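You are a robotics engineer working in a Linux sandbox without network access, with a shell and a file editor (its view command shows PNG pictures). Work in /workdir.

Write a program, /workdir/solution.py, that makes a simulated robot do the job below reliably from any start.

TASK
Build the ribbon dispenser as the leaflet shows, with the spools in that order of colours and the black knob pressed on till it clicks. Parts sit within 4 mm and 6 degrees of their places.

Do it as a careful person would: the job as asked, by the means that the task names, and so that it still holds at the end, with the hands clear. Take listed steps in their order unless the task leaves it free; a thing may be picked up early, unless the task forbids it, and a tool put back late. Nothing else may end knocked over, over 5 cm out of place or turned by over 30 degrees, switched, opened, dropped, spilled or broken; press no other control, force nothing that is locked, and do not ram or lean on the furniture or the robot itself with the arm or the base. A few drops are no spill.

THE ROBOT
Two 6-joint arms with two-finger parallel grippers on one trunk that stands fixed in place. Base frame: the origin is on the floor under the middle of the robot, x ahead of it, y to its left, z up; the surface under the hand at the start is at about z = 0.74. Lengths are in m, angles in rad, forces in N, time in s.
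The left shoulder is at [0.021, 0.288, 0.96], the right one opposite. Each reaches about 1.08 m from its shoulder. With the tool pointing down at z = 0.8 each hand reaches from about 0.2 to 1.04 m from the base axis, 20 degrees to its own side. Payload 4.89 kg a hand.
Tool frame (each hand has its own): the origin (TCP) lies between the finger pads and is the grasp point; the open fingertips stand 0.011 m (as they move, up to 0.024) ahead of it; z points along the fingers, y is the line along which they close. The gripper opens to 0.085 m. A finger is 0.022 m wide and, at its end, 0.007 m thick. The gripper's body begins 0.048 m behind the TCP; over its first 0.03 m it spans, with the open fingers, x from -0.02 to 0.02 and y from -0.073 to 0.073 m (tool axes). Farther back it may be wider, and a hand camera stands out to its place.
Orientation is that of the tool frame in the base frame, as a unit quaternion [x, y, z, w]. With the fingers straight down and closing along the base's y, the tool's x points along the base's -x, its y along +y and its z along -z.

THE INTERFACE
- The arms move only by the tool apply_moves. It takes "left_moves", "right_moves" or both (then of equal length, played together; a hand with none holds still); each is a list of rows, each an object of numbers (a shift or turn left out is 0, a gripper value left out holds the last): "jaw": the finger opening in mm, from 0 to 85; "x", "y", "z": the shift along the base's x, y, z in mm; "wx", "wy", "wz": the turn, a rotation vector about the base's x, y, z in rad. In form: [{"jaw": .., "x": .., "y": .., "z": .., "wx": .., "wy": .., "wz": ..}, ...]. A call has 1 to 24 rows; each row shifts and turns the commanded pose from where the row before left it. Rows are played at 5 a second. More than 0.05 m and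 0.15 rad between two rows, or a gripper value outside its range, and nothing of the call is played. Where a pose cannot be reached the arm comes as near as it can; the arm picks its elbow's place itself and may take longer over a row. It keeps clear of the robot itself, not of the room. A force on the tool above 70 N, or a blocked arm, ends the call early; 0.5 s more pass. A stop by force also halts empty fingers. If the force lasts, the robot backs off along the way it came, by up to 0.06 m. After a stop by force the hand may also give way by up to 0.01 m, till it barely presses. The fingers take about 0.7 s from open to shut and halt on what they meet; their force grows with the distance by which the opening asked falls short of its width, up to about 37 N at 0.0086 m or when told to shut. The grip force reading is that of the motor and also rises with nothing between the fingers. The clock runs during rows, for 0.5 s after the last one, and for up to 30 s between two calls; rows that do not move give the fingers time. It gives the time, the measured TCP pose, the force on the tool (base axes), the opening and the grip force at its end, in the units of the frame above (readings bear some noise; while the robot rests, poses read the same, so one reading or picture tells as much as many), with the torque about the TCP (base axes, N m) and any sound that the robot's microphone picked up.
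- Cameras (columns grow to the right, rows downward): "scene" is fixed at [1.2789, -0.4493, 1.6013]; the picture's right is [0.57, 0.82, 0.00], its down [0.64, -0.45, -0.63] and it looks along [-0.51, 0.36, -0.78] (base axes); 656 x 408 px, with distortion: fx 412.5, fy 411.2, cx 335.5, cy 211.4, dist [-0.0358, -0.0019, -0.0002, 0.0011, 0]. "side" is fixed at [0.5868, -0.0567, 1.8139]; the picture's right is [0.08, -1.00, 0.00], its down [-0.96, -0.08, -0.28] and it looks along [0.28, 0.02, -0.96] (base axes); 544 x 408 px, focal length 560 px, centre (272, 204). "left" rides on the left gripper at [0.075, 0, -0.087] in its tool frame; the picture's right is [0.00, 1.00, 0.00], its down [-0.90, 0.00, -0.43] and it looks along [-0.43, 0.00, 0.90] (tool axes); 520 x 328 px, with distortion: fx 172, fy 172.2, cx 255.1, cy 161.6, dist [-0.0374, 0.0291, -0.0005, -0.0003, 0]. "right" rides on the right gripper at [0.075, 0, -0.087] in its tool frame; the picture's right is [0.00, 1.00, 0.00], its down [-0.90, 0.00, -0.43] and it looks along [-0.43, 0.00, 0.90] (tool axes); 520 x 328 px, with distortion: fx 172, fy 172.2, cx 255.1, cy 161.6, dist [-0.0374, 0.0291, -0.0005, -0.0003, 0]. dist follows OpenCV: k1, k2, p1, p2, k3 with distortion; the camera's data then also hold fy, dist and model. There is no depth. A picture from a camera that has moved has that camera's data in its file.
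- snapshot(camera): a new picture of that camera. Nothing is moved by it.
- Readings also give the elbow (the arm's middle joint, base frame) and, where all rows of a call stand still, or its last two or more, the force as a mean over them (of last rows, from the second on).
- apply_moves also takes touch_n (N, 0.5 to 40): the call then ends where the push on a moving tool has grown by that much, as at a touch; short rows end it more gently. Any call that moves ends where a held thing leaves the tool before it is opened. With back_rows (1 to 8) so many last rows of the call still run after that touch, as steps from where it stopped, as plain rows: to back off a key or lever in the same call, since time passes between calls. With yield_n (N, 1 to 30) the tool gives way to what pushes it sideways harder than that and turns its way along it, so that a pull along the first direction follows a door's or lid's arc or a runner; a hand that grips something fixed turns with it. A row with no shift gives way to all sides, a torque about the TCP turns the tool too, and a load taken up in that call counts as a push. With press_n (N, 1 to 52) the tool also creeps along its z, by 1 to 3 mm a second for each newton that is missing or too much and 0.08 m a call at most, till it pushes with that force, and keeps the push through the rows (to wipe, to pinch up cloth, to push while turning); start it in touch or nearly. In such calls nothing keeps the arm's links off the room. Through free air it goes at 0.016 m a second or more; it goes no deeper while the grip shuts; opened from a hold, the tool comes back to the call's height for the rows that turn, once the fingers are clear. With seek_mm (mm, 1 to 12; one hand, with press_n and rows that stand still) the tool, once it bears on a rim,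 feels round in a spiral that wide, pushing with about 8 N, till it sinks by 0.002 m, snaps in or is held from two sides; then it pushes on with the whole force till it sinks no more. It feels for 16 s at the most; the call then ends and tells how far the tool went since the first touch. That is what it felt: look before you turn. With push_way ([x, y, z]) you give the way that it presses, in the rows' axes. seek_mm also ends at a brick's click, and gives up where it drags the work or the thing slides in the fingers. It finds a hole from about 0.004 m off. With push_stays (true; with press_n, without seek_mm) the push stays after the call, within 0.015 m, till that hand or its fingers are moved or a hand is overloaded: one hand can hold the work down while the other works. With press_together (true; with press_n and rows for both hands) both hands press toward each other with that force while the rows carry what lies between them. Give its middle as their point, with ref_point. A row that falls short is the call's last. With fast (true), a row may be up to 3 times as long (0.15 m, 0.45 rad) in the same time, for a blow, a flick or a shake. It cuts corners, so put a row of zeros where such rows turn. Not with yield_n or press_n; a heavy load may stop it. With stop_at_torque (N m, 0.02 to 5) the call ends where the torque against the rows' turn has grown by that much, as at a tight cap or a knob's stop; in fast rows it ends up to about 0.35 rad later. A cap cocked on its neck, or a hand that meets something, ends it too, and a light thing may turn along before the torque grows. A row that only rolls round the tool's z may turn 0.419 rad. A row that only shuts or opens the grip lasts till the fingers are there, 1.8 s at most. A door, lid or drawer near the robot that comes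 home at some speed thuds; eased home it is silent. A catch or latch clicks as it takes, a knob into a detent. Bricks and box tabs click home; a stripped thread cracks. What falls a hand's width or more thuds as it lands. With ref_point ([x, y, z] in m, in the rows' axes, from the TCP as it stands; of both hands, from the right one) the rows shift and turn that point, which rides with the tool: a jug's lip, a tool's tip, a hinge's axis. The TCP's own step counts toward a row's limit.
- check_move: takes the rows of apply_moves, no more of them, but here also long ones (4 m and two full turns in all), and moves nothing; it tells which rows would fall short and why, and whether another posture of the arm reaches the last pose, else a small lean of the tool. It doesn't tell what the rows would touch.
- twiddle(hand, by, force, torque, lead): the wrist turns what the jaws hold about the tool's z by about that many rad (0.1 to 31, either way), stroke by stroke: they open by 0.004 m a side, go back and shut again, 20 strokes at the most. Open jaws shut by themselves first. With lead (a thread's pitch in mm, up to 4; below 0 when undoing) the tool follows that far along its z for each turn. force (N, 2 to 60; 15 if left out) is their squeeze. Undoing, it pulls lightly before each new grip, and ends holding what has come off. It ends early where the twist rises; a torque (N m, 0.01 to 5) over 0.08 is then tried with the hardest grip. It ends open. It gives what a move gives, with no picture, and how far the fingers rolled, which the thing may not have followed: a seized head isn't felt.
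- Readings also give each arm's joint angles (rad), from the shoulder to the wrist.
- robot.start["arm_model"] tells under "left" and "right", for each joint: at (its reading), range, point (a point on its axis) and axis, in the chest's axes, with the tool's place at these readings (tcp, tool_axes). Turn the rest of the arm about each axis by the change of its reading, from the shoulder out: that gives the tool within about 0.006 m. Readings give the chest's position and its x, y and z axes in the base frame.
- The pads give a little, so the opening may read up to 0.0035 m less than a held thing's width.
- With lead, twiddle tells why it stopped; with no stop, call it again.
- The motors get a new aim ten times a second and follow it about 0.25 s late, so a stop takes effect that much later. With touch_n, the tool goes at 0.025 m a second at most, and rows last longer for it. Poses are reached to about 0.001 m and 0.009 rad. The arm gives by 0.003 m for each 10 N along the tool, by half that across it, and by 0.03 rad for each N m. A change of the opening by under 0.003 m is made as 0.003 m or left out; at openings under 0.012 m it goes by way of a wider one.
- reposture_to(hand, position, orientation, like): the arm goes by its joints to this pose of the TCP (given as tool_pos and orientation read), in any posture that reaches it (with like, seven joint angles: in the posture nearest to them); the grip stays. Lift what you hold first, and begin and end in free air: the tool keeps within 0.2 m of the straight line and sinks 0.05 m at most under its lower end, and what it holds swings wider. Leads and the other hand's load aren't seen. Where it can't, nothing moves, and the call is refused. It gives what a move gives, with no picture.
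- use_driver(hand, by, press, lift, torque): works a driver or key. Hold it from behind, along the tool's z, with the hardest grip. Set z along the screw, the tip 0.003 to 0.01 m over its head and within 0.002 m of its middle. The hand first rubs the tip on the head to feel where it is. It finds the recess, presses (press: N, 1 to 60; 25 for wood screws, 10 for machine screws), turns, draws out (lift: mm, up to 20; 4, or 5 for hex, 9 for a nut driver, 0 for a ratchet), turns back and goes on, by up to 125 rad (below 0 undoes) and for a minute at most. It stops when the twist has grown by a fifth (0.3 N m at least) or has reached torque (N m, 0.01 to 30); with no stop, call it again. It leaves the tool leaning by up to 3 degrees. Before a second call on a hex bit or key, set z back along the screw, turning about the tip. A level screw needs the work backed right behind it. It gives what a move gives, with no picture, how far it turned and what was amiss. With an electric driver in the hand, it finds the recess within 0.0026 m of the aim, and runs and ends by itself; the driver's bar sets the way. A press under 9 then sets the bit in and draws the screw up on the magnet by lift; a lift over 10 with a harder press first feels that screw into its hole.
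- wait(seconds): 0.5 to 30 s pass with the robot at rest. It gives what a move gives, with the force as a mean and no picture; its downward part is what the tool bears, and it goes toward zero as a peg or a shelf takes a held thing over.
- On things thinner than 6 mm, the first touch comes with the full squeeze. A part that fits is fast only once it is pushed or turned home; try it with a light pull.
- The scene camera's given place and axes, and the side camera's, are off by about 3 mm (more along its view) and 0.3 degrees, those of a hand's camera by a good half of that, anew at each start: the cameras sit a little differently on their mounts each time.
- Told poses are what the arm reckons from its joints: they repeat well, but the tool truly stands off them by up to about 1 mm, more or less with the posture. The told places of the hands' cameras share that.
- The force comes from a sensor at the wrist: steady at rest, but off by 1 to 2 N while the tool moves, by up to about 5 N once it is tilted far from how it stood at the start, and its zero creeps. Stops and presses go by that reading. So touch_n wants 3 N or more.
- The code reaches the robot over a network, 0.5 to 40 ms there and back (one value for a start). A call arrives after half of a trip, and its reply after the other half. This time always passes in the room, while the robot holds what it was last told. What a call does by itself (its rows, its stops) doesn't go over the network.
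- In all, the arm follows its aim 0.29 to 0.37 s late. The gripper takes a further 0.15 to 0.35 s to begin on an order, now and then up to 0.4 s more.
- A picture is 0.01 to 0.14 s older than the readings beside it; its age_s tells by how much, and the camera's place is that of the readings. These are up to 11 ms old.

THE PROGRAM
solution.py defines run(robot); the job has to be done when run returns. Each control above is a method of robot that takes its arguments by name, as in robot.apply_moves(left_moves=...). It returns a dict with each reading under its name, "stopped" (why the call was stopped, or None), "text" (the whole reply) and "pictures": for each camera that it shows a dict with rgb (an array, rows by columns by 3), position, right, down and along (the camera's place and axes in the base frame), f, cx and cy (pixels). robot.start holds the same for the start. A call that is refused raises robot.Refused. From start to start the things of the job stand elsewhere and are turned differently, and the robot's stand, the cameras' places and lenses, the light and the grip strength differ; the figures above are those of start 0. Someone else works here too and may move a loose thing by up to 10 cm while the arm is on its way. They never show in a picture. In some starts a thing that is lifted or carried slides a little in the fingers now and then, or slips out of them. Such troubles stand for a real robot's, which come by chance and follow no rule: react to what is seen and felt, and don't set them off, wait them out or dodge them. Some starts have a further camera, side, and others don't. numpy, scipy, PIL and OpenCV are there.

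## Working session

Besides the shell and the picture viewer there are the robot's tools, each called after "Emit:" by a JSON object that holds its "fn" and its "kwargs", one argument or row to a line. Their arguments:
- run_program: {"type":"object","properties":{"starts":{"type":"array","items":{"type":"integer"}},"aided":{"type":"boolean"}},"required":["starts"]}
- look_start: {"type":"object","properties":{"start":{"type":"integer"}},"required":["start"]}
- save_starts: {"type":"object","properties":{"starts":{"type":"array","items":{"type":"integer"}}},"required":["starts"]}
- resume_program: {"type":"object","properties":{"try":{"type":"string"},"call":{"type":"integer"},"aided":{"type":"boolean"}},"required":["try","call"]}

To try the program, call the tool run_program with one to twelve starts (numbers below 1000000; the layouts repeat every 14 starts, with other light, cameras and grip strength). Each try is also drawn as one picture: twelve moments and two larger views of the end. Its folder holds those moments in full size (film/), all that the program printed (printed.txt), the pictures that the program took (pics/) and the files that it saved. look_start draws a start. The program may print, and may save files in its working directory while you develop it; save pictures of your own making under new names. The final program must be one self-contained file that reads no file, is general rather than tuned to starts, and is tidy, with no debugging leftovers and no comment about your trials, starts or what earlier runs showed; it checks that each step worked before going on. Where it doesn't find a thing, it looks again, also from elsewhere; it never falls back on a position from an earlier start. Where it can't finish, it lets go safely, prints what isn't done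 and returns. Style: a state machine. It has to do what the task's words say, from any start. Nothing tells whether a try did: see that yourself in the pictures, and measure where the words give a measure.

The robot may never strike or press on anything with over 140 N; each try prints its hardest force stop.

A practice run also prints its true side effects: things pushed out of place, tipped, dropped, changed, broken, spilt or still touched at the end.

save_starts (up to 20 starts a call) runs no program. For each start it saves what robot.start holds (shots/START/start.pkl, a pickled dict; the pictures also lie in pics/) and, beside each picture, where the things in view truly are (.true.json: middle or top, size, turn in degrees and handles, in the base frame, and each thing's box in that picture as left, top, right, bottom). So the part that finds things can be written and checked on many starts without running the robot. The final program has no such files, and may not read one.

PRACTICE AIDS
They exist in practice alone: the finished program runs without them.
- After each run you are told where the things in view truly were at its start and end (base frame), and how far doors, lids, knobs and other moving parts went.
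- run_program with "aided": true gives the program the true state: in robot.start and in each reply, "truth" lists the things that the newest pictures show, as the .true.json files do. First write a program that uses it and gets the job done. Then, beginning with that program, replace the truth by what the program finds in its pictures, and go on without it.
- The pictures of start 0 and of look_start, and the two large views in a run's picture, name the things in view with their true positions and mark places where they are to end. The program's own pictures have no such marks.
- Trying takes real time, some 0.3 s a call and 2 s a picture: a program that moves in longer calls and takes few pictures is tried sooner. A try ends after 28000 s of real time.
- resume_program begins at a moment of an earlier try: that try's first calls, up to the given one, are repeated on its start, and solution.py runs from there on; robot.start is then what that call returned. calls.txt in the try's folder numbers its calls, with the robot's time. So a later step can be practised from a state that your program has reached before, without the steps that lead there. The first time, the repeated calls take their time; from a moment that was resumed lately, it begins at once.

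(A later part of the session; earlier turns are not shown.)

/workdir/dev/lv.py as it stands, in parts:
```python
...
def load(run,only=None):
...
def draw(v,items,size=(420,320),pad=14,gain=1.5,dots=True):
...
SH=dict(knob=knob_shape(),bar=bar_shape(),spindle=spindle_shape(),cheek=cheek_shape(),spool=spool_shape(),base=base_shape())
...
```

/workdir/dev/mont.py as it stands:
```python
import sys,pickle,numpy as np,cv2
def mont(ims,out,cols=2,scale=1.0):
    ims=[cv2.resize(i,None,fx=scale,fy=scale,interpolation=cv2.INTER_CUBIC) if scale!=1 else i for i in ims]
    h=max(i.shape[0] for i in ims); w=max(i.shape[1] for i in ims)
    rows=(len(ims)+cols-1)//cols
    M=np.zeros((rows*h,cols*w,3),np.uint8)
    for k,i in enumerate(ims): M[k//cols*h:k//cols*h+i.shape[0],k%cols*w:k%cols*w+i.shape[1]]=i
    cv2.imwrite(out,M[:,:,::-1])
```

```bash
cd /workdir/runs; for s in 16 19 20 22; do echo "--- $s"; grep -v "settle" 012_start$s/notes.txt | grep -B14 -A1 "== SET_BASE" | tail -16 | cut -c1-150; done
```

```text
--- 16
--- 19
0/0 == START base #0
0/1 wall -576.0
0/1 == SURVEY base #1
16/5   found base s0.75 w0.54 t1.0 n4271 at [838.6  28.  758.3] v7
16/7   found leaflet s0.59 w0.34 t0.9 n959 at [1022.    -9.4  742.8] v7
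16/7 == NEXT base #17
16/7 == SET_BASE base #17
16/7 base path (765, 10) (765, 10) 15 16 0
--- 20
0/0 == START base #0
0/1 wall -580.0
0/1 == SURVEY base #1
15/5   found base s0.69 w0.64 t1.0 n4084 at [886.  -31.  758.7] v7
15/7   found leaflet s0.68 w0.46 t0.9 n1101 at [1039.6   27.2  740.6] v7
15/7 == NEXT base #17
15/7 == SET_BASE base #17
15/8 base path (840, -30) (765, -20) 9 2 15
--- 22
0/1 == START base #0
0/1 wall -584.0
0/1 == SURVEY base #1
15/5   found base s0.78 w0.69 t1.0 n3747 at [789.7  10.2 760.2] v7
15/5   found base s0.52 w0.39 t0.8 n2666 at [809.2  -6.8 760.2] v7
15/6   found leaflet s0.74 w0.55 t1.0 n1293 at [1005.9   65.7  743.5] v7
15/7 == NEXT base #17
15/7 == SET_BASE base #17
15/7 base path (790, 10) (765, 0) 0 10 5
```

```bash
cd /workdir/runs && for s in 16 22; do echo "--- $s"; grep -v "settle" 012_start$s/notes.txt | grep -B32 -m1 "TROUBLE the base is not where" | cut -c1-170; done
```

```text
--- 16
453/77 confirm spool 4 s0.68 w0.58 t0.8 n387 at [822.7 -71.9 786.8] v107 d [0.3 0.1 0.5] [ 0.2  0.  -0.7]
453/77 == NEXT spool 4 #322
453/77 == INSPECT spool 5 #322
466/77 confirm spool 5 s0.77 w0.72 t0.9 n828 at [918.5 253.1 754.3] v110 d [-2.6 -3.2 -4.3] [-0.4 10.5  0. ]
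466/77 == TAKE spool 5 #329
466/78 choose hand over left cost 64
468/78 spool 5 s0.82 w0.74 n291 at [918.5 253.3 754.3] v111 d [ 0.   0.2 -0. ] [ 0.9 -0.1 -1.4]
469/78 spool 5 s0.80 w0.71 n575 at [918.2 253.2 754.8] v112 d [-0.4 -0.1  0.5] [-0.6  0.3  1. ]
475/78 closed spool 5 51.2 [ 0.7 -0.2 -0.1] [ 0.2  0.1 -0.1] lean 3
476/78 == HAND_OVER spool 5 #338
482/79 held spool 5 s0.64 w0.59 n381 at [804.8 104.2 834.4] v114 d [1.2 1.4 0.1] [ 0.5 -0.7 -0.1]
490/79 closed spool 5 51.5 [ 1.   1.8 -0.1] [ 0.2 -0.5  0.7] lean 36
492/79 == FIT spool 5 #349
501/80 base s0.65 w0.60 n1195 at [804.  -47.4 760.1] v115 d [ 0.1 -0.5  0.2] [-0.2 -0.1 -0. ]
501/80 base s0.65 w0.61 n1500 at [804.2 -47.8 758.6] v116 d [ 0.2 -0.4 -1.5] [ 0.1  0.  -0.5]
501/80 held spool 5 s0.84 w0.70 n393 at [823.5 -94.  846.7] v116 d [0.1 0.9 1.2] [-0.   0.  -0.7]
511/82 base s0.51 w0.40 n595 at [804.  -46.7 760. ] v117 d [-0.   0.7 -0.1] [ 0.   0.1 -0.1]
511/83 base s0.63 w0.59 n1389 at [804.  -47.7 758.7] v118 d [ 0.  -0.9 -1.3] [ 0.2 -0.1 -0.3]
511/84 held spool 5 s0.70 w0.64 n194 at [823.4 -95.2 802. ] v118 d [ 0.1  0.9 -0.1] [0.8 0.1 0.3]
526/84 over [-0.7  1.2 20.2] [  9.7 -10.   21.9]
527/84 push 8 19.8 [-0.5  1.3 19.8] [-0.6  1.8  3. ]
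527/84    ! ['the right tool went since the first touch: [-0.0026, 0.0014, -0.0127]']
544/84 seek 7.1 [-3.3  2.6  7.1] [ 0.1 -6.5  7.5]
545/84 push 10 7.1 [-3.4  3.1  7.1] [ 1.4 -1.   2.5]
545/84    ! ['the right tool went since the first touch: [-0.0002, 0.0024, -0.0034]']
562/84 seek 3.9 [-4.2  6.5  3.9] [0.4 1.8 7.3]
564/84 push 12 3.8 [-4.   6.2  3.8] [1.6 2.3 1.6]
564/84    ! ['the right tool went since the first touch: [-0.0037, -0.0008, -0.0039]']
581/84 seek -0.3 [-7.9  5.1 -0.3] [2.8 1.7 7.1]
584/84 == CHECK spool 5 #375
584/86 base s0.10 w0.04 n200 at [805.  -47.4 757. ] v119 d [ 1.  -0.7 -3.1] [ 0.   0.  -0.5]
584/87 base s0.15 w0.06 n348 at [805.4 -45.7 758.4] v120 d [ 1.4  1.  -1.6] [ 0.1  0.  -2. ]
584/87 TROUBLE the base is not where it was
--- 22
473/66 confirm spool 2 s0.66 w0.53 t0.7 n295 at [781.6  25.6 785.3] v102 d [ 0.6 -0.4 -0.9] [-2.3 -0.  -0.4]
473/66 confirm spool 3 s0.60 w0.45 t0.8 n276 at [781.3  -0.1 785.8] v102 d [ 0.3  0.1 -0.4] [ 0.1  0.  -0.9]
473/66 confirm spool 4 s0.71 w0.59 t0.8 n385 at [779.8 -26.2 786.1] v102 d [-1.3  0.2 -0.1] [-0.   0.  -0.8]
473/66 == NEXT spool 4 #334
473/66 == INSPECT spool 5 #334
485/67 confirm spool 5 s0.89 w0.85 t0.9 n955 at [872.2 281.9 756.3] v105 d [ 0.3  0.4 -1.3] [-0.7 -0.3  0. ]
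485/67 == TAKE spool 5 #341
485/67 choose hand over left cost 61
488/67 spool 5 s0.96 w0.93 n337 at [872.2 281.8 756.6] v106 d [-0.  -0.1  0.4] [ 1.   0.3 -0.2]
490/67 spool 5 s0.97 w0.94 n677 at [871.9 281.8 757.3] v107 d [-0.2  0.   0.6] [-0.  -0.2 -0. ]
496/67 closed spool 5 52.0 [0.4 0.  2.9] [-0.4 -1.1  0.5] lean 1
497/67 == HAND_OVER spool 5 #350
504/68 held spool 5 s0.73 w0.62 n440 at [774.7 149.2 831.7] v109 d [-0.5  0.4 -0.5] [-0.  -0.2  0.3]
510/69 closed spool 5 51.2 [ 1.4  1.6 -1.1] [-0.4  1.   0.6] lean 35
512/69 == FIT spool 5 #359
518/69 base s0.72 w0.63 n588 at [764.3  -0.1 760.1] v110 d [0.3 0.2 0.3] [0. 0. 0.]
518/69 base s0.67 w0.61 n1262 at [764.8  -0.7 758.5] v111 d [ 0.4 -0.6 -1.7] [-0.2  0.1  0. ]
518/69 held spool 5 s0.87 w0.78 n443 at [780.2 -51.4 846.8] v111 d [-0.1 -1.   1.2] [-0.5 -0.  -0.3]
524/71 base s0.53 w0.36 n635 at [764.4  -0.3 759.6] v112 d [ 0.1 -0.2 -0.5] [-0.3  0.2 -0. ]
524/72 base s0.66 w0.59 n1200 at [764.5  -0.6 758.8] v113 d [ 0.2 -0.5 -1.4] [-0.2  0.1  0.1]
524/73 held spool 5 s0.70 w0.64 n221 at [782.  -48.3 799. ] v113 d [ 0.2  2.4 -1.9] [ 1.5  0.  -0.4]
538/73 over [ 0.4  0.6 18.3] [  6.  -18.4  10.4]
540/73 push 8 17.2 [ 0.2  0.9 17.2] [0.9 1.9 0.7]
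540/73    ! ['the right tool went since the first touch: [-0.0022, -0.0001, -0.0056]', 'stopped in row 3 (right hand): it sank and bears again, or is held from two sides;
548/73 seek 11.9 [-2.1  0.6 11.9] [-0.6 -0.5  0.9]
549/73 push 10 9.5 [-1.1  1.3  9.5] [-0.6 -0.1  1.9]
551/73 push 12 9.4 [-1.5  1.3  9.4] [-0.2  0.1  1. ]
551/73    ! ['the right tool went since the first touch: [-0.0006, 0.0012, -0.0039]']
568/73 seek 5.5 [-2.1  2.5  5.5] [ 0.6 -4.9  7.9]
569/73 == FIT spool 5 #382
572/75 base s0.06 w0.01 n118 at [762.5  -3.2 758. ] v114 d [-2.  -2.6 -0.7] [ 0.1 -0.   4.1]
572/76 base s0.10 w0.01 n234 at [766.    1.3 759.8] v115 d [1.5 1.9 1. ] [-0.  -0.  -0.3]
572/76 TROUBLE the base is not where it was
```

View /workdir/runs/012_start22/film.png

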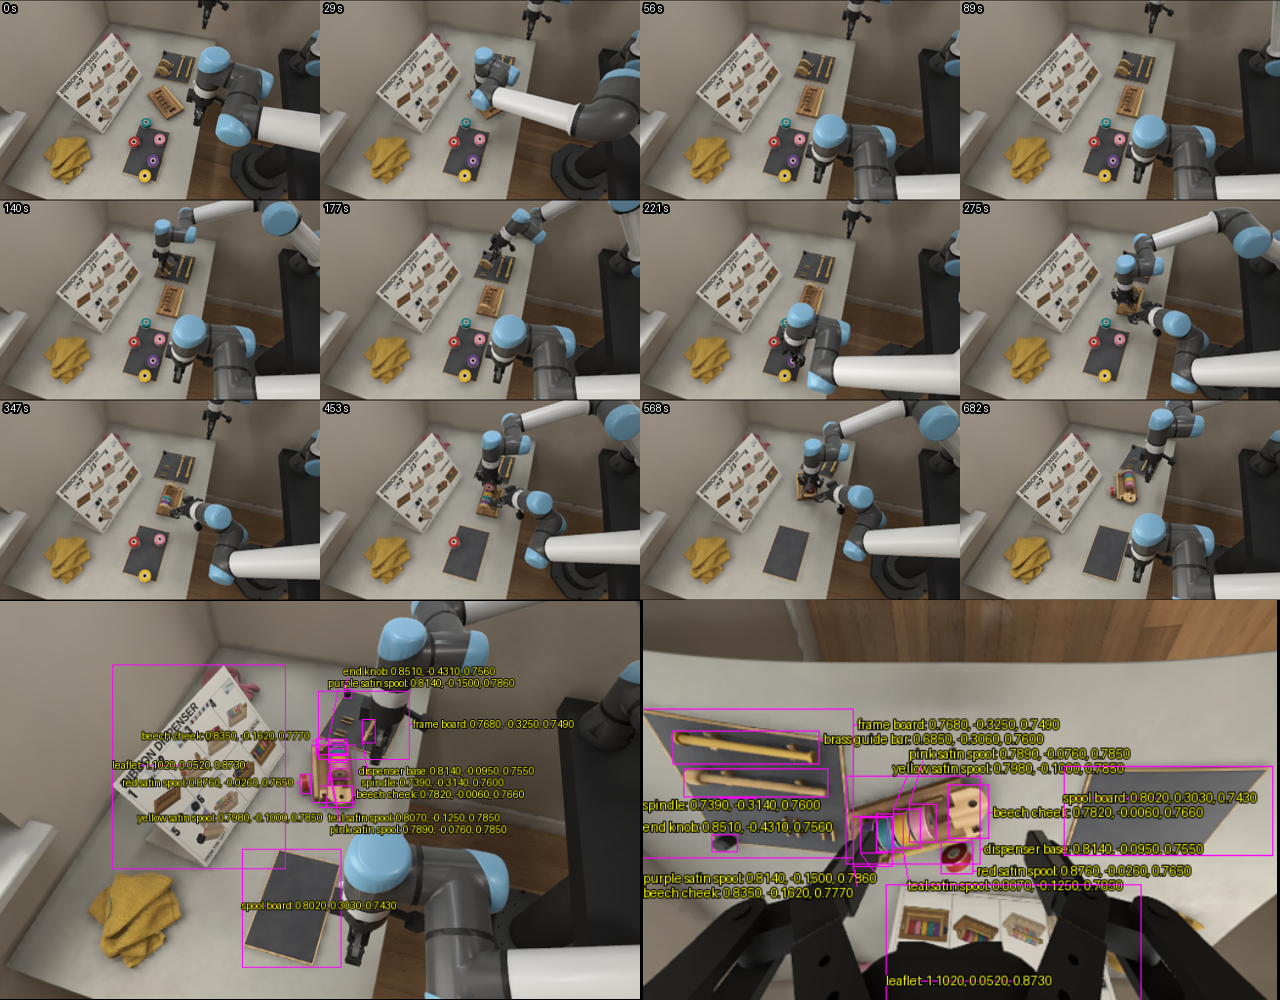

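```bash
cd /workdir/runs && for s in 16 22 19 20; do echo "--- $s"; sed -n '/== FIT spool 5/,/push/p' 012_start$s/notes.txt | grep -v "base s0" | head -22 | cut -c1-120; done; for s in 14 15 18 21 23 24; do echo $s; sed -n '/== FIT spool 5/,/push/p' 012_start$s/notes.txt | grep "held\|over\|push"| cut -c1-120; done
cd ../dev; cat > t1.py <<'E'
from lv import *
ims=[]
for r,ks in(('012_start22',(112,113)),('012_start16',(117,118))):
    V=load(r,ks)
    for k in ks:
        v=V[k]; f=[T for n,T,c in V[ks[1]].log['fits'] if 'held' in n][0]
        ims.append(draw(v,[(SH['spool'],f)],(560,420),pad=30,dots=False))
mont(ims,'/workdir/v/a.png',2)
E
./py t1.py
```

```text
--- 16
492/79 == FIT spool 5 #349
501/80 held spool 5 s0.84 w0.70 n393 at [823.5 -94.  846.7] v116 d [0.1 0.9 1.2] [-0.   0.  -0.7]
507/80    settle [ 0.4 -2.3  0.5]
508/80    settle [ 0.1 -1.2  0. ]
509/80    settle [ 0.5  0.1 -0.5]
511/84 held spool 5 s0.70 w0.64 n194 at [823.4 -95.2 802. ] v118 d [ 0.1  0.9 -0.1] [0.8 0.1 0.3]
521/84    settle [-0.5 -3.  -1.5]
522/84    settle [-0.3 -2.7 -1.5]
522/84    settle [ 0.5 -2.5 -1.5]
523/84    settle [ 0.9 -2.4 -1.5]
524/84    settle [ 0.6 -1.9 -1.4]
525/84    settle [ 0.7 -1.5 -1.3]
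526/84 over [-0.7  1.2 20.2] [  9.7 -10.   21.9]
527/84 push 8 19.8 [-0.5  1.3 19.8] [-0.6  1.8  3. ]
--- 22
512/69 == FIT spool 5 #359
518/69 held spool 5 s0.87 w0.78 n443 at [780.2 -51.4 846.8] v111 d [-0.1 -1.   1.2] [-0.5 -0.  -0.3]
520/69    settle [ 1.7 -0.1  0.5]
520/69    settle [ 0.6 -0.3 -0.4]
521/69    settle [-0.3  0.   0.4]
524/73 held spool 5 s0.70 w0.64 n221 at [782.  -48.3 799. ] v113 d [ 0.2  2.4 -1.9] [ 1.5  0.  -0.4]
533/73    settle [-0.8  0.2 -1.2]
534/73    settle [-0.7 -0.1 -1.1]
535/73    settle [-0.5 -0.4 -1. ]
536/73    settle [-0.4 -0.6 -0.9]
536/73    settle [-0.7 -0.7 -0.9]
537/73    settle [-0.6 -0.6 -0.8]
538/73 over [ 0.4  0.6 18.3] [  6.  -18.4  10.4]
540/73 push 8 17.2 [ 0.2  0.9 17.2] [0.9 1.9 0.7]
569/73 == FIT spool 5 #382
572/76 TROUBLE the base is not where it was
572/76 == RECOVER spool 5 #386
593/77 == SURVEY spool 5 #394
610/78 confirm spool 5 s0.66 w0.58 t0.9 n578 at [874.7 -26.4 765.8] v122 d [-3.5 -0.5  5.5] [ 1.  -2.2  2.3]
610/78 confirm spindle s0.22 w0.13 t0.1 n115 at [ 761.4 -254.8  757.6] v122 d [-5.5  1.1 -1.9] [-5.6  0.1 -6. ]
610/78 confirm knob s0.15 w0.05 t0.1 n80 at [ 882.  -350.7  754. ] v121 d [-11.7   7.2  -1. ] [-1.6 -9.  -0.4]
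610/87 TROUBLE the base is not to be seen
--- 19
538/77 == FIT spool 5 #373
549/77 held spool 5 s0.90 w0.78 n426 at [782.9 -44.  846.1] v111 d [-0.2  0.6  0.4] [ 0.5 -0.   0. ]
555/77    settle [-2.  -0.8 -1.1]
556/77    settle [-0.6 -0.2  0.1]
558/79 held spool 5 s0.81 w0.73 n217 at [782.  -43.5 801. ] v113 d [0.3 0.4 0.7] [0.9 0.  0.2]
565/79    settle [-1.9 -1.9 -1.6]
566/79    settle [-1.5 -2.  -1.5]
567/79    settle [-1.  -2.  -1.5]
568/79    settle [-0.6 -1.8 -1.4]
568/79    settle [-0.3 -1.3 -1.3]
569/79    settle [ 0.  -1.1 -1.2]
570/79 over [-0.5  1.  19.8] [  9.7 -11.3  22.7]
571/79 push 8 19.5 [-0.8  0.9 19.5] [ 1.3  0.2 -0.2]
622/79 == FIT spool 5 #397
624/81 TROUBLE the base is not where it was
624/81 == RECOVER spool 5 #401
641/83 == SURVEY spool 5 #408
653/84 confirm spool 5 s0.30 w0.18 t0.7 n280 at [777.3 -46.  831.3] v122 d [-4.3 -1.7 -2.9] [-1.3 -0.   0.2]
653/84 confirm spindle s0.16 w0.06 t0.2 n160 at [ 798.5 -257.7  749.4] v122 d [-3.4 -4.4 -9.8] [ 4.1 -0.1 -0.8]
653/84 confirm knob s0.77 w0.72 t1.0 n337 at [1025.7 -293.2  749. ] v121 d [0.3 0.4 1. ] [ 0.2 -2.3  0.2]
653/84 confirm guide bar s0.22 w0.11 t0.3 n116 at [ 752.3 -250.3  764.2] v122 d [4.2 3.5 4.2] [-2.2 -0.   5.9]
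653/95 TROUBLE the base is not to be seen
--- 20
584/76 == FIT spool 5 #394
590/78 held spool 5 s0.90 w0.81 n480 at [782.8 -66.9 847.4] v123 d [ 0.1 -0.1  0.7] [ 0.1  0.  -0.5]
593/78    settle [ 0.1  0.  -0.3]
595/81 held spool 5 s0.79 w0.72 n249 at [783.2 -66.1 801.3] v125 d [-0.3  0.1  0.1] [ 0.8  0.  -0.2]
604/81    settle [-1.1 -0.7 -1.7]
604/81    settle [-0.6 -0.3 -1.8]
605/81    settle [ 0.6  0.3 -1.5]
606/81    settle [ 0.7  0.5 -1.3]
607/81    settle [ 0.9  0.6 -1.2]
608/81    settle [ 0.9  0.4 -1.1]
609/81 over [-0.3  0.2 19.4] [-7.3  9.6 19.7]
610/81 push 8 19.6 [ 0.   0.2 19.6] [-1.5 -0.4  3.9]
14
589/109 held spool 5 s0.88 w0.82 n441 at [781.4 -81.4 846.7] v123 d [ 0.3 -1.5  1.7] [-0.2  0.  -0.3]
594/112 held spool 5 s0.75 w0.68 n223 at [781.2 -78.9 801. ] v125 d [-0.   0.7 -0.1] [ 0.3  0.  -0.4]
603/112 over [-0.5 -0.  15.2] [-1.1  1.4 -3.5]
605/112 push 8 0.3 [0.4 0.3 0.3] [-0.1  0.6  0.9]
15
571/102 held spool 5 s0.89 w0.80 n420 at [781.3 -51.4 846. ] v123 d [-0.3 -0.3  0.3] [ 0.4 -0.  -0.1]
576/104 held spool 5 s0.83 w0.75 n184 at [782.  -50.6 799.9] v125 d [ 0.1 -0.3  0.1] [-0.9  0.  -0.1]
584/104 over [ 0.3  0.5 15.4] [-7.5  1.4 -3.2]
586/104 push 8 -0.3 [-0.4  0.2 -0.3] [-0.1 -0.3  1.5]
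18
530/79 held spool 5 s0.85 w0.70 n419 at [781.6 -83.5 845.9] v111 d [0.2 0.6 0.1] [ 0.9  0.  -0.1]
538/83 held spool 5 s0.76 w0.68 n189 at [781.6 -82.7 800.5] v113 d [-0.1 -0.2 -0. ] [-1.2 -0.  -0.2]
544/83 over [ 0.1 -0.1 15. ] [-1.3 -4.3 -1.1]
546/83 push 8 -0.2 [ 0.5  0.  -0.2] [-1.  -0.5  1.4]
21
598/90 held spool 5 s0.91 w0.78 n446 at [781.4 -51.2 848.2] v123 d [0.1 1.  1.2] [0.2 0.  0.1]
609/92 held spool 5 s0.83 w0.75 n227 at [782.4 -50.9 800.1] v125 d [ 0.3  0.6 -0.3] [0.9 0.  0.4]
614/92 over [-0.1 -0.1 14.9] [3.1 7.2 6.2]
617/92 push 8 0.6 [ 0.5 -0.2  0.6] [-0.4  0.7  1.6]
23
515/87 held spool 5 s0.85 w0.78 n382 at [ 783.9 -119.   846.9] v111 d [0.2 0.3 1.5] [-0.4 -0.  -0.8]
521/89 held spool 5 s0.76 w0.58 n178 at [ 783.2 -121.   800.4] v113 d [ 0.2 -0.1 -0.8] [0.8 0.  0.4]
525/89 over [ 0.2 -0.1 14.4] [-5.4 -4.3 -3.5]
527/89 push 8 -0.6 [ 0.4  0.1 -0.6] [-1.6 -0.2  7.4]
24
525/87 held spool 5 s0.88 w0.70 n432 at [ 782.7 -139.4  845.5] v111 d [-0.  -0.8  0. ] [ 0.7  0.  -0.4]
530/90 held spool 5 s0.76 w0.56 n170 at [ 783.2 -138.5  799.4] v113 d [ 0.7  0.1 -0.8] [ 0.8 -0.   1.2]
539/90 over [ 0.1  0.3 15. ] [1.3 1.6 5.2]
542/90 push 8 -0.3 [-0.  -0.1 -0.3] [ 0.4 -0.3  1.4]
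```

```bash
cd /workdir/dev; ./py - <<'E'
from lv import *
for r,ks in(('012_start22',(111,113,114)),('012_start16',(116,118,119))):
    L=pickle.load(open('/workdir/runs/%s/log.pkl'%r,'rb'))
    print([Rotation.from_quat(L[k]['read']['right_orientation']).as_matrix()[:,0].round(2) for k in ks])
E
cd ../runs; for s in 14 18; do echo "--- $s"; sed -n '/== INSPECT spindle/,/== SURVEY/p' 012_start$s/notes.txt | grep -v "settle" | head -42 | cut -c1-150; done
```

```text
[array([ 0., -1., -0.]), array([ 0., -1., -0.]), array([-0.,  1.,  0.])]
[array([-0.1,  1. ,  0. ]), array([ 0.1, -1. ,  0. ]), array([-0.1,  1. ,  0. ])]
--- 14
608/114 == INSPECT spindle #395
622/114 confirm guide bar s0.83 w0.78 t1.0 n619 at [ 779.2 -312.1  759.2] v130 d [-0.2 -0.3 -1.4] [-0.5 10.1  0.3]
622/115 confirm spindle s0.87 w0.73 t1.0 n661 at [ 833.7 -312.2  759.2] v130 d [ 0.3 -0.5 -1.6] [0.1 0.  0.1]
622/115 == TAKE spindle #402
622/115 choose fit right cost 22
624/115 spindle s0.95 w0.92 n232 at [ 833.5 -310.9  759.2] v131 d [-0.2  1.3 -0. ] [ 1.7 -0.  -0.2]
626/115 spindle s0.90 w0.74 n439 at [ 833.5 -310.8  759.2] v132 d [-0.   0.1  0.1] [-0.2  0.   0. ]
631/115 closed spindle 23.2 [-0.5  0.8 -0.2] [-0.1  0.2 -0.3] lean 2
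632/115 == FIT spindle #411
638/115 base s0.10 w0.10 n3 at [764.1 -30.1 759.1] v133 d [ 0.  -1.1 -0.1] [ 0.  0. -0.]
638/116 base s0.66 w0.62 n1599 at [766.  -28.8 758. ] v134 d [ 1.9  0.2 -1.2] [-0.1  0.  -0.1]
638/116 held spindle s0.77 w0.58 n297 at [ 781.6 -212.7  786.4] v134 d [ 0.1 -3.6  1.8] [-2.  -0.   0.2]
646/116 base s0.24 w0.23 n7 at [766.  -33.1 757.5] v135 d [-0.  -4.3 -0.5] [ 0.   0.  -0.3]
646/117 base s0.67 w0.63 n1617 at [766.  -28.6 757.9] v136 d [ 0.   0.2 -0.1] [0.  0.1 0. ]
646/117 held spindle s0.68 w0.56 n259 at [ 783.8 -197.7  783.5] v136 d [-0.   3.  -0.4] [-0.1  0.   0.1]
660/117 push 6 77.4 [  0.4 -77.4   0.3] [ 0.1  0.8 -0.6]
664/117 push 8 19.4 [  0.9 -19.4   0.6] [-0.2  0.9 -1.4]
665/117 push 10 15.9 [  1.1 -15.9   0.8] [-0.4 -0.6  0.2]
667/117 push 12 13.2 [  1.3 -13.2   0.5] [-0.4 -1.8  0.4]
676/117 == FIT spindle #436
680/118 base s0.07 w0.06 n2 at [766.  -35.6 757. ] v137 d [ 0.  -7.  -0.9] [ 0.   0.  -0.1]
680/120 base s0.53 w0.42 n1281 at [766.6 -20.1 758.2] v138 d [0.6 8.6 0.3] [0.5 0.  1.1]
680/121 held spindle s0.71 w0.57 n277 at [ 782.1 -208.1  784.9] v138 d [-0.3 -0.6  1.2] [ 0.9 -0.   0.1]
690/121 base s0.24 w0.24 n7 at [766.7 -25.9 757.5] v139 d [ 0.1 -5.9 -0.7] [ 0.   0.  -0.3]
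690/123 base s0.55 w0.45 n1318 at [766.4 -19.8 758.4] v140 d [-0.2  0.2  0.2] [ 0.   0.1 -0. ]
690/124 held spindle s0.75 w0.59 n279 at [ 784.2 -190.7  784.3] v140 d [-0.1  0.3 -0.3] [-0.2 -0.  -0. ]
711/124 push 6 70.9 [  1.9 -70.9  -0.7] [-0.5  1.5 -0.5]
713/124 push 8 47.4 [  1.2 -47.4  -0.2] [-0.2  2.   1. ]
715/124 push 10 27.8 [  1.5 -27.8  -0.6] [ 0.1  0.8 -0.6]
718/124 push 12 10.9 [  1.4 -10.9   0.2] [-0.3 -0.1  1.5]
719/124 TROUBLE the spindle does not go into its place
719/124 == RECOVER spindle #464
745/124 == SURVEY spindle #474
--- 18
549/86 == INSPECT spindle #385
561/86 confirm spindle s0.81 w0.54 t1.0 n618 at [ 750.5 -302.4  759.7] v118 d [-0.1 -2.1  0.6] [ 0.3 -0.1 -0.4]
561/86 == TAKE spindle #392
561/87 choose fit right cost 20
563/87 spindle s0.90 w0.88 n220 at [ 751.  -301.8  759.7] v119 d [ 0.5  0.6 -0. ] [ 1.2 -0.2 -0.1]
565/87 spindle s0.85 w0.76 n414 at [ 750.9 -301.6  759.7] v120 d [-0.1  0.2  0. ] [-0.2  0.  -0. ]
569/87 closed spindle 23.2 [-0.1 -0.4  0.7] [-0.3  0.3  0. ] lean 1
570/87 == FIT spindle #400
577/87 base s0.07 w0.07 n1 at [764.9 -30.7 759.3] v121 d [-0.   0.3  0. ] [-0.  0. -0.]
577/87 base s0.70 w0.67 n1693 at [766.2 -31.3 757.8] v122 d [ 1.3 -0.4 -1.5] [0.  0.4 0.4]
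577/88 held spindle s0.74 w0.56 n282 at [ 782.8 -210.1  786.4] v122 d [0.8 0.9 0.7] [-0.9 -0.  -0.4]
584/89 base s0.07 w0.07 n1 at [766.2 -30.9 757.9] v123 d [-0.   0.4  0.1] [-0.  0. -0.]
584/89 base s0.71 w0.69 n1736 at [766.1 -31.3 757.8] v124 d [-0.1  0.1  0.1] [0.1 0.2 0. ]
584/90 held spindle s0.62 w0.54 n230 at [ 785.9 -204.2  792.1] v124 d [ 0.6 -0.8  7.2] [ 5.6  0.1 -0.2]
597/90 push 6 163.9 [   3.1 -163.9    0.3] [-0.7 -0.7 -0.8]
598/90 push 8 162.3 [   2.9 -162.3   -0.1] [-0.2 -1.1 -0.2]
600/90 push 10 159.9 [   2.9 -159.9    0.5] [ 0.  -0.4 -0.3]
601/90 push 12 157.0 [   3.  -157.     0.6] [-0.2 -0.5  0.3]
604/90 == FIT spindle #425
608/90 base s0.00 w0.00 n0 at [766.1 -31.3 757.8] v125 d [0. 0. 0.] [0. 0. 0.]
608/92 base s0.71 w0.69 n1721 at [767.3 -24.3 757.2] v126 d [ 1.2  6.9 -0.6] [0.1 0.2 0.6]
608/92 held spindle s0.64 w0.60 n230 at [ 784.3 -212.6  791.9] v126 d [-0.4 -0.8  7.4] [4.9 0.2 0.1]
616/93 base s0.00 w0.00 n0 at [767.3 -24.3 757.2] v127 d [0. 0. 0.] [0. 0. 0.]
616/93 base s0.72 w0.70 n1742 at [767.2 -24.6 757.6] v128 d [-0.2 -0.2  0.3] [0.  0.1 0. ]
616/94 held spindle s0.64 w0.57 n205 at [ 786.7 -197.   778.6] v128 d [-0.8 -0.8 -4. ] [-3.2 -0.1  0.5]
631/94 push 6 158.9 [   5.6 -158.8   -2.3] [-0.2  0.2 -0.5]
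632/94 push 8 156.9 [   5.4 -156.8   -1.9] [-0.3 -0.1 -0.4]
634/94 push 10 155.7 [   5.3 -155.6   -2.3] [-0.1 -0.5  0.2]
634/94    ! ['the right tool went since the first touch: [0.0017, 0.0027, 0.0002]']
651/94 seek 152.7 [   6.6 -152.5   -1.8] [-0.4 -6.7  0.5]
652/94 push 12 149.8 [   7.  -149.6   -1.4] [-0.4 -0.6 -0.1]
654/94 TROUBLE the spindle does not go into its place
654/94 == RECOVER spindle #454
673/94 == SURVEY spindle #463
688/116 == INSPECT spindle #478
716/116 confirm spindle s0.73 w0.62 t1.0 n547 at [878.9 -23.1 749. ] v138 d [-0.8  0.2 -0.5] [ 1.  15.2 -0.6]
716/124   found spindle s0.73 w0.62 t1.0 n547 at [878.9 -23.1 749. ] v138
716/124 == TAKE spindle #484
716/124 choose fit right cost 35
727/124 spindle s0.96 w0.93 n234 at [879.2 -21.5 748.9] v139 d [ 0.3  1.6 -0.1] [ 2.3 -0.2 -0.1]
728/124 spindle s0.83 w0.67 n408 at [879.3 -20.6 748.8] v140 d [ 0.1  0.9 -0.1] [ 0.5 -0.  -0. ]
732/124 closed spindle 23.6 [-2.3 -0.6  2.7] [-0.5  0.6  0.2] lean 1
```

```bash
cd /workdir/dev; cat > t1.py <<'E'
from lv import *
ims=[]
V=load('012_start18',range(121,129))
for a,b in((121,122),(123,124)):
    f=[T for n,T,c in V[b].log['fits'] if 'held' in n][0]
    for k in(a,b): ims.append(draw(V[k],[(SH['spindle'],f)],(640,400),pad=25))
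    print([ (t['centre'],t.get('yaw')) for k in (a,b) for t in V[k].log['truth'] if t['name']=='spindle'],f[:3,3],f[:3,2]*100)
mont(ims,'/workdir/v/a.png',2)
print([t for t in V[122].log['truth'] if t['name']=='spindle'])
E
./py t1.py
```

```text
[([0.783, -0.212, 0.787], 2.0), ([0.783, -0.212, 0.787], 2.0)] [ 782.8 -210.1  786.4] [  -0.  -100.     1.4]
[([0.785, -0.205, 0.785], 0.0), ([0.785, -0.205, 0.785], 0.0)] [ 785.9 -204.2  792.1] [  1.4 -99.5  -9.7]
[{'name': 'spindle', 'centre': [0.783, -0.212, 0.787], 'size': [0.024, 0.024, 0.18], 'yaw': 2.0, 'tilt': 90, 'foot_top_z': [0.772, 0.802]}]
```

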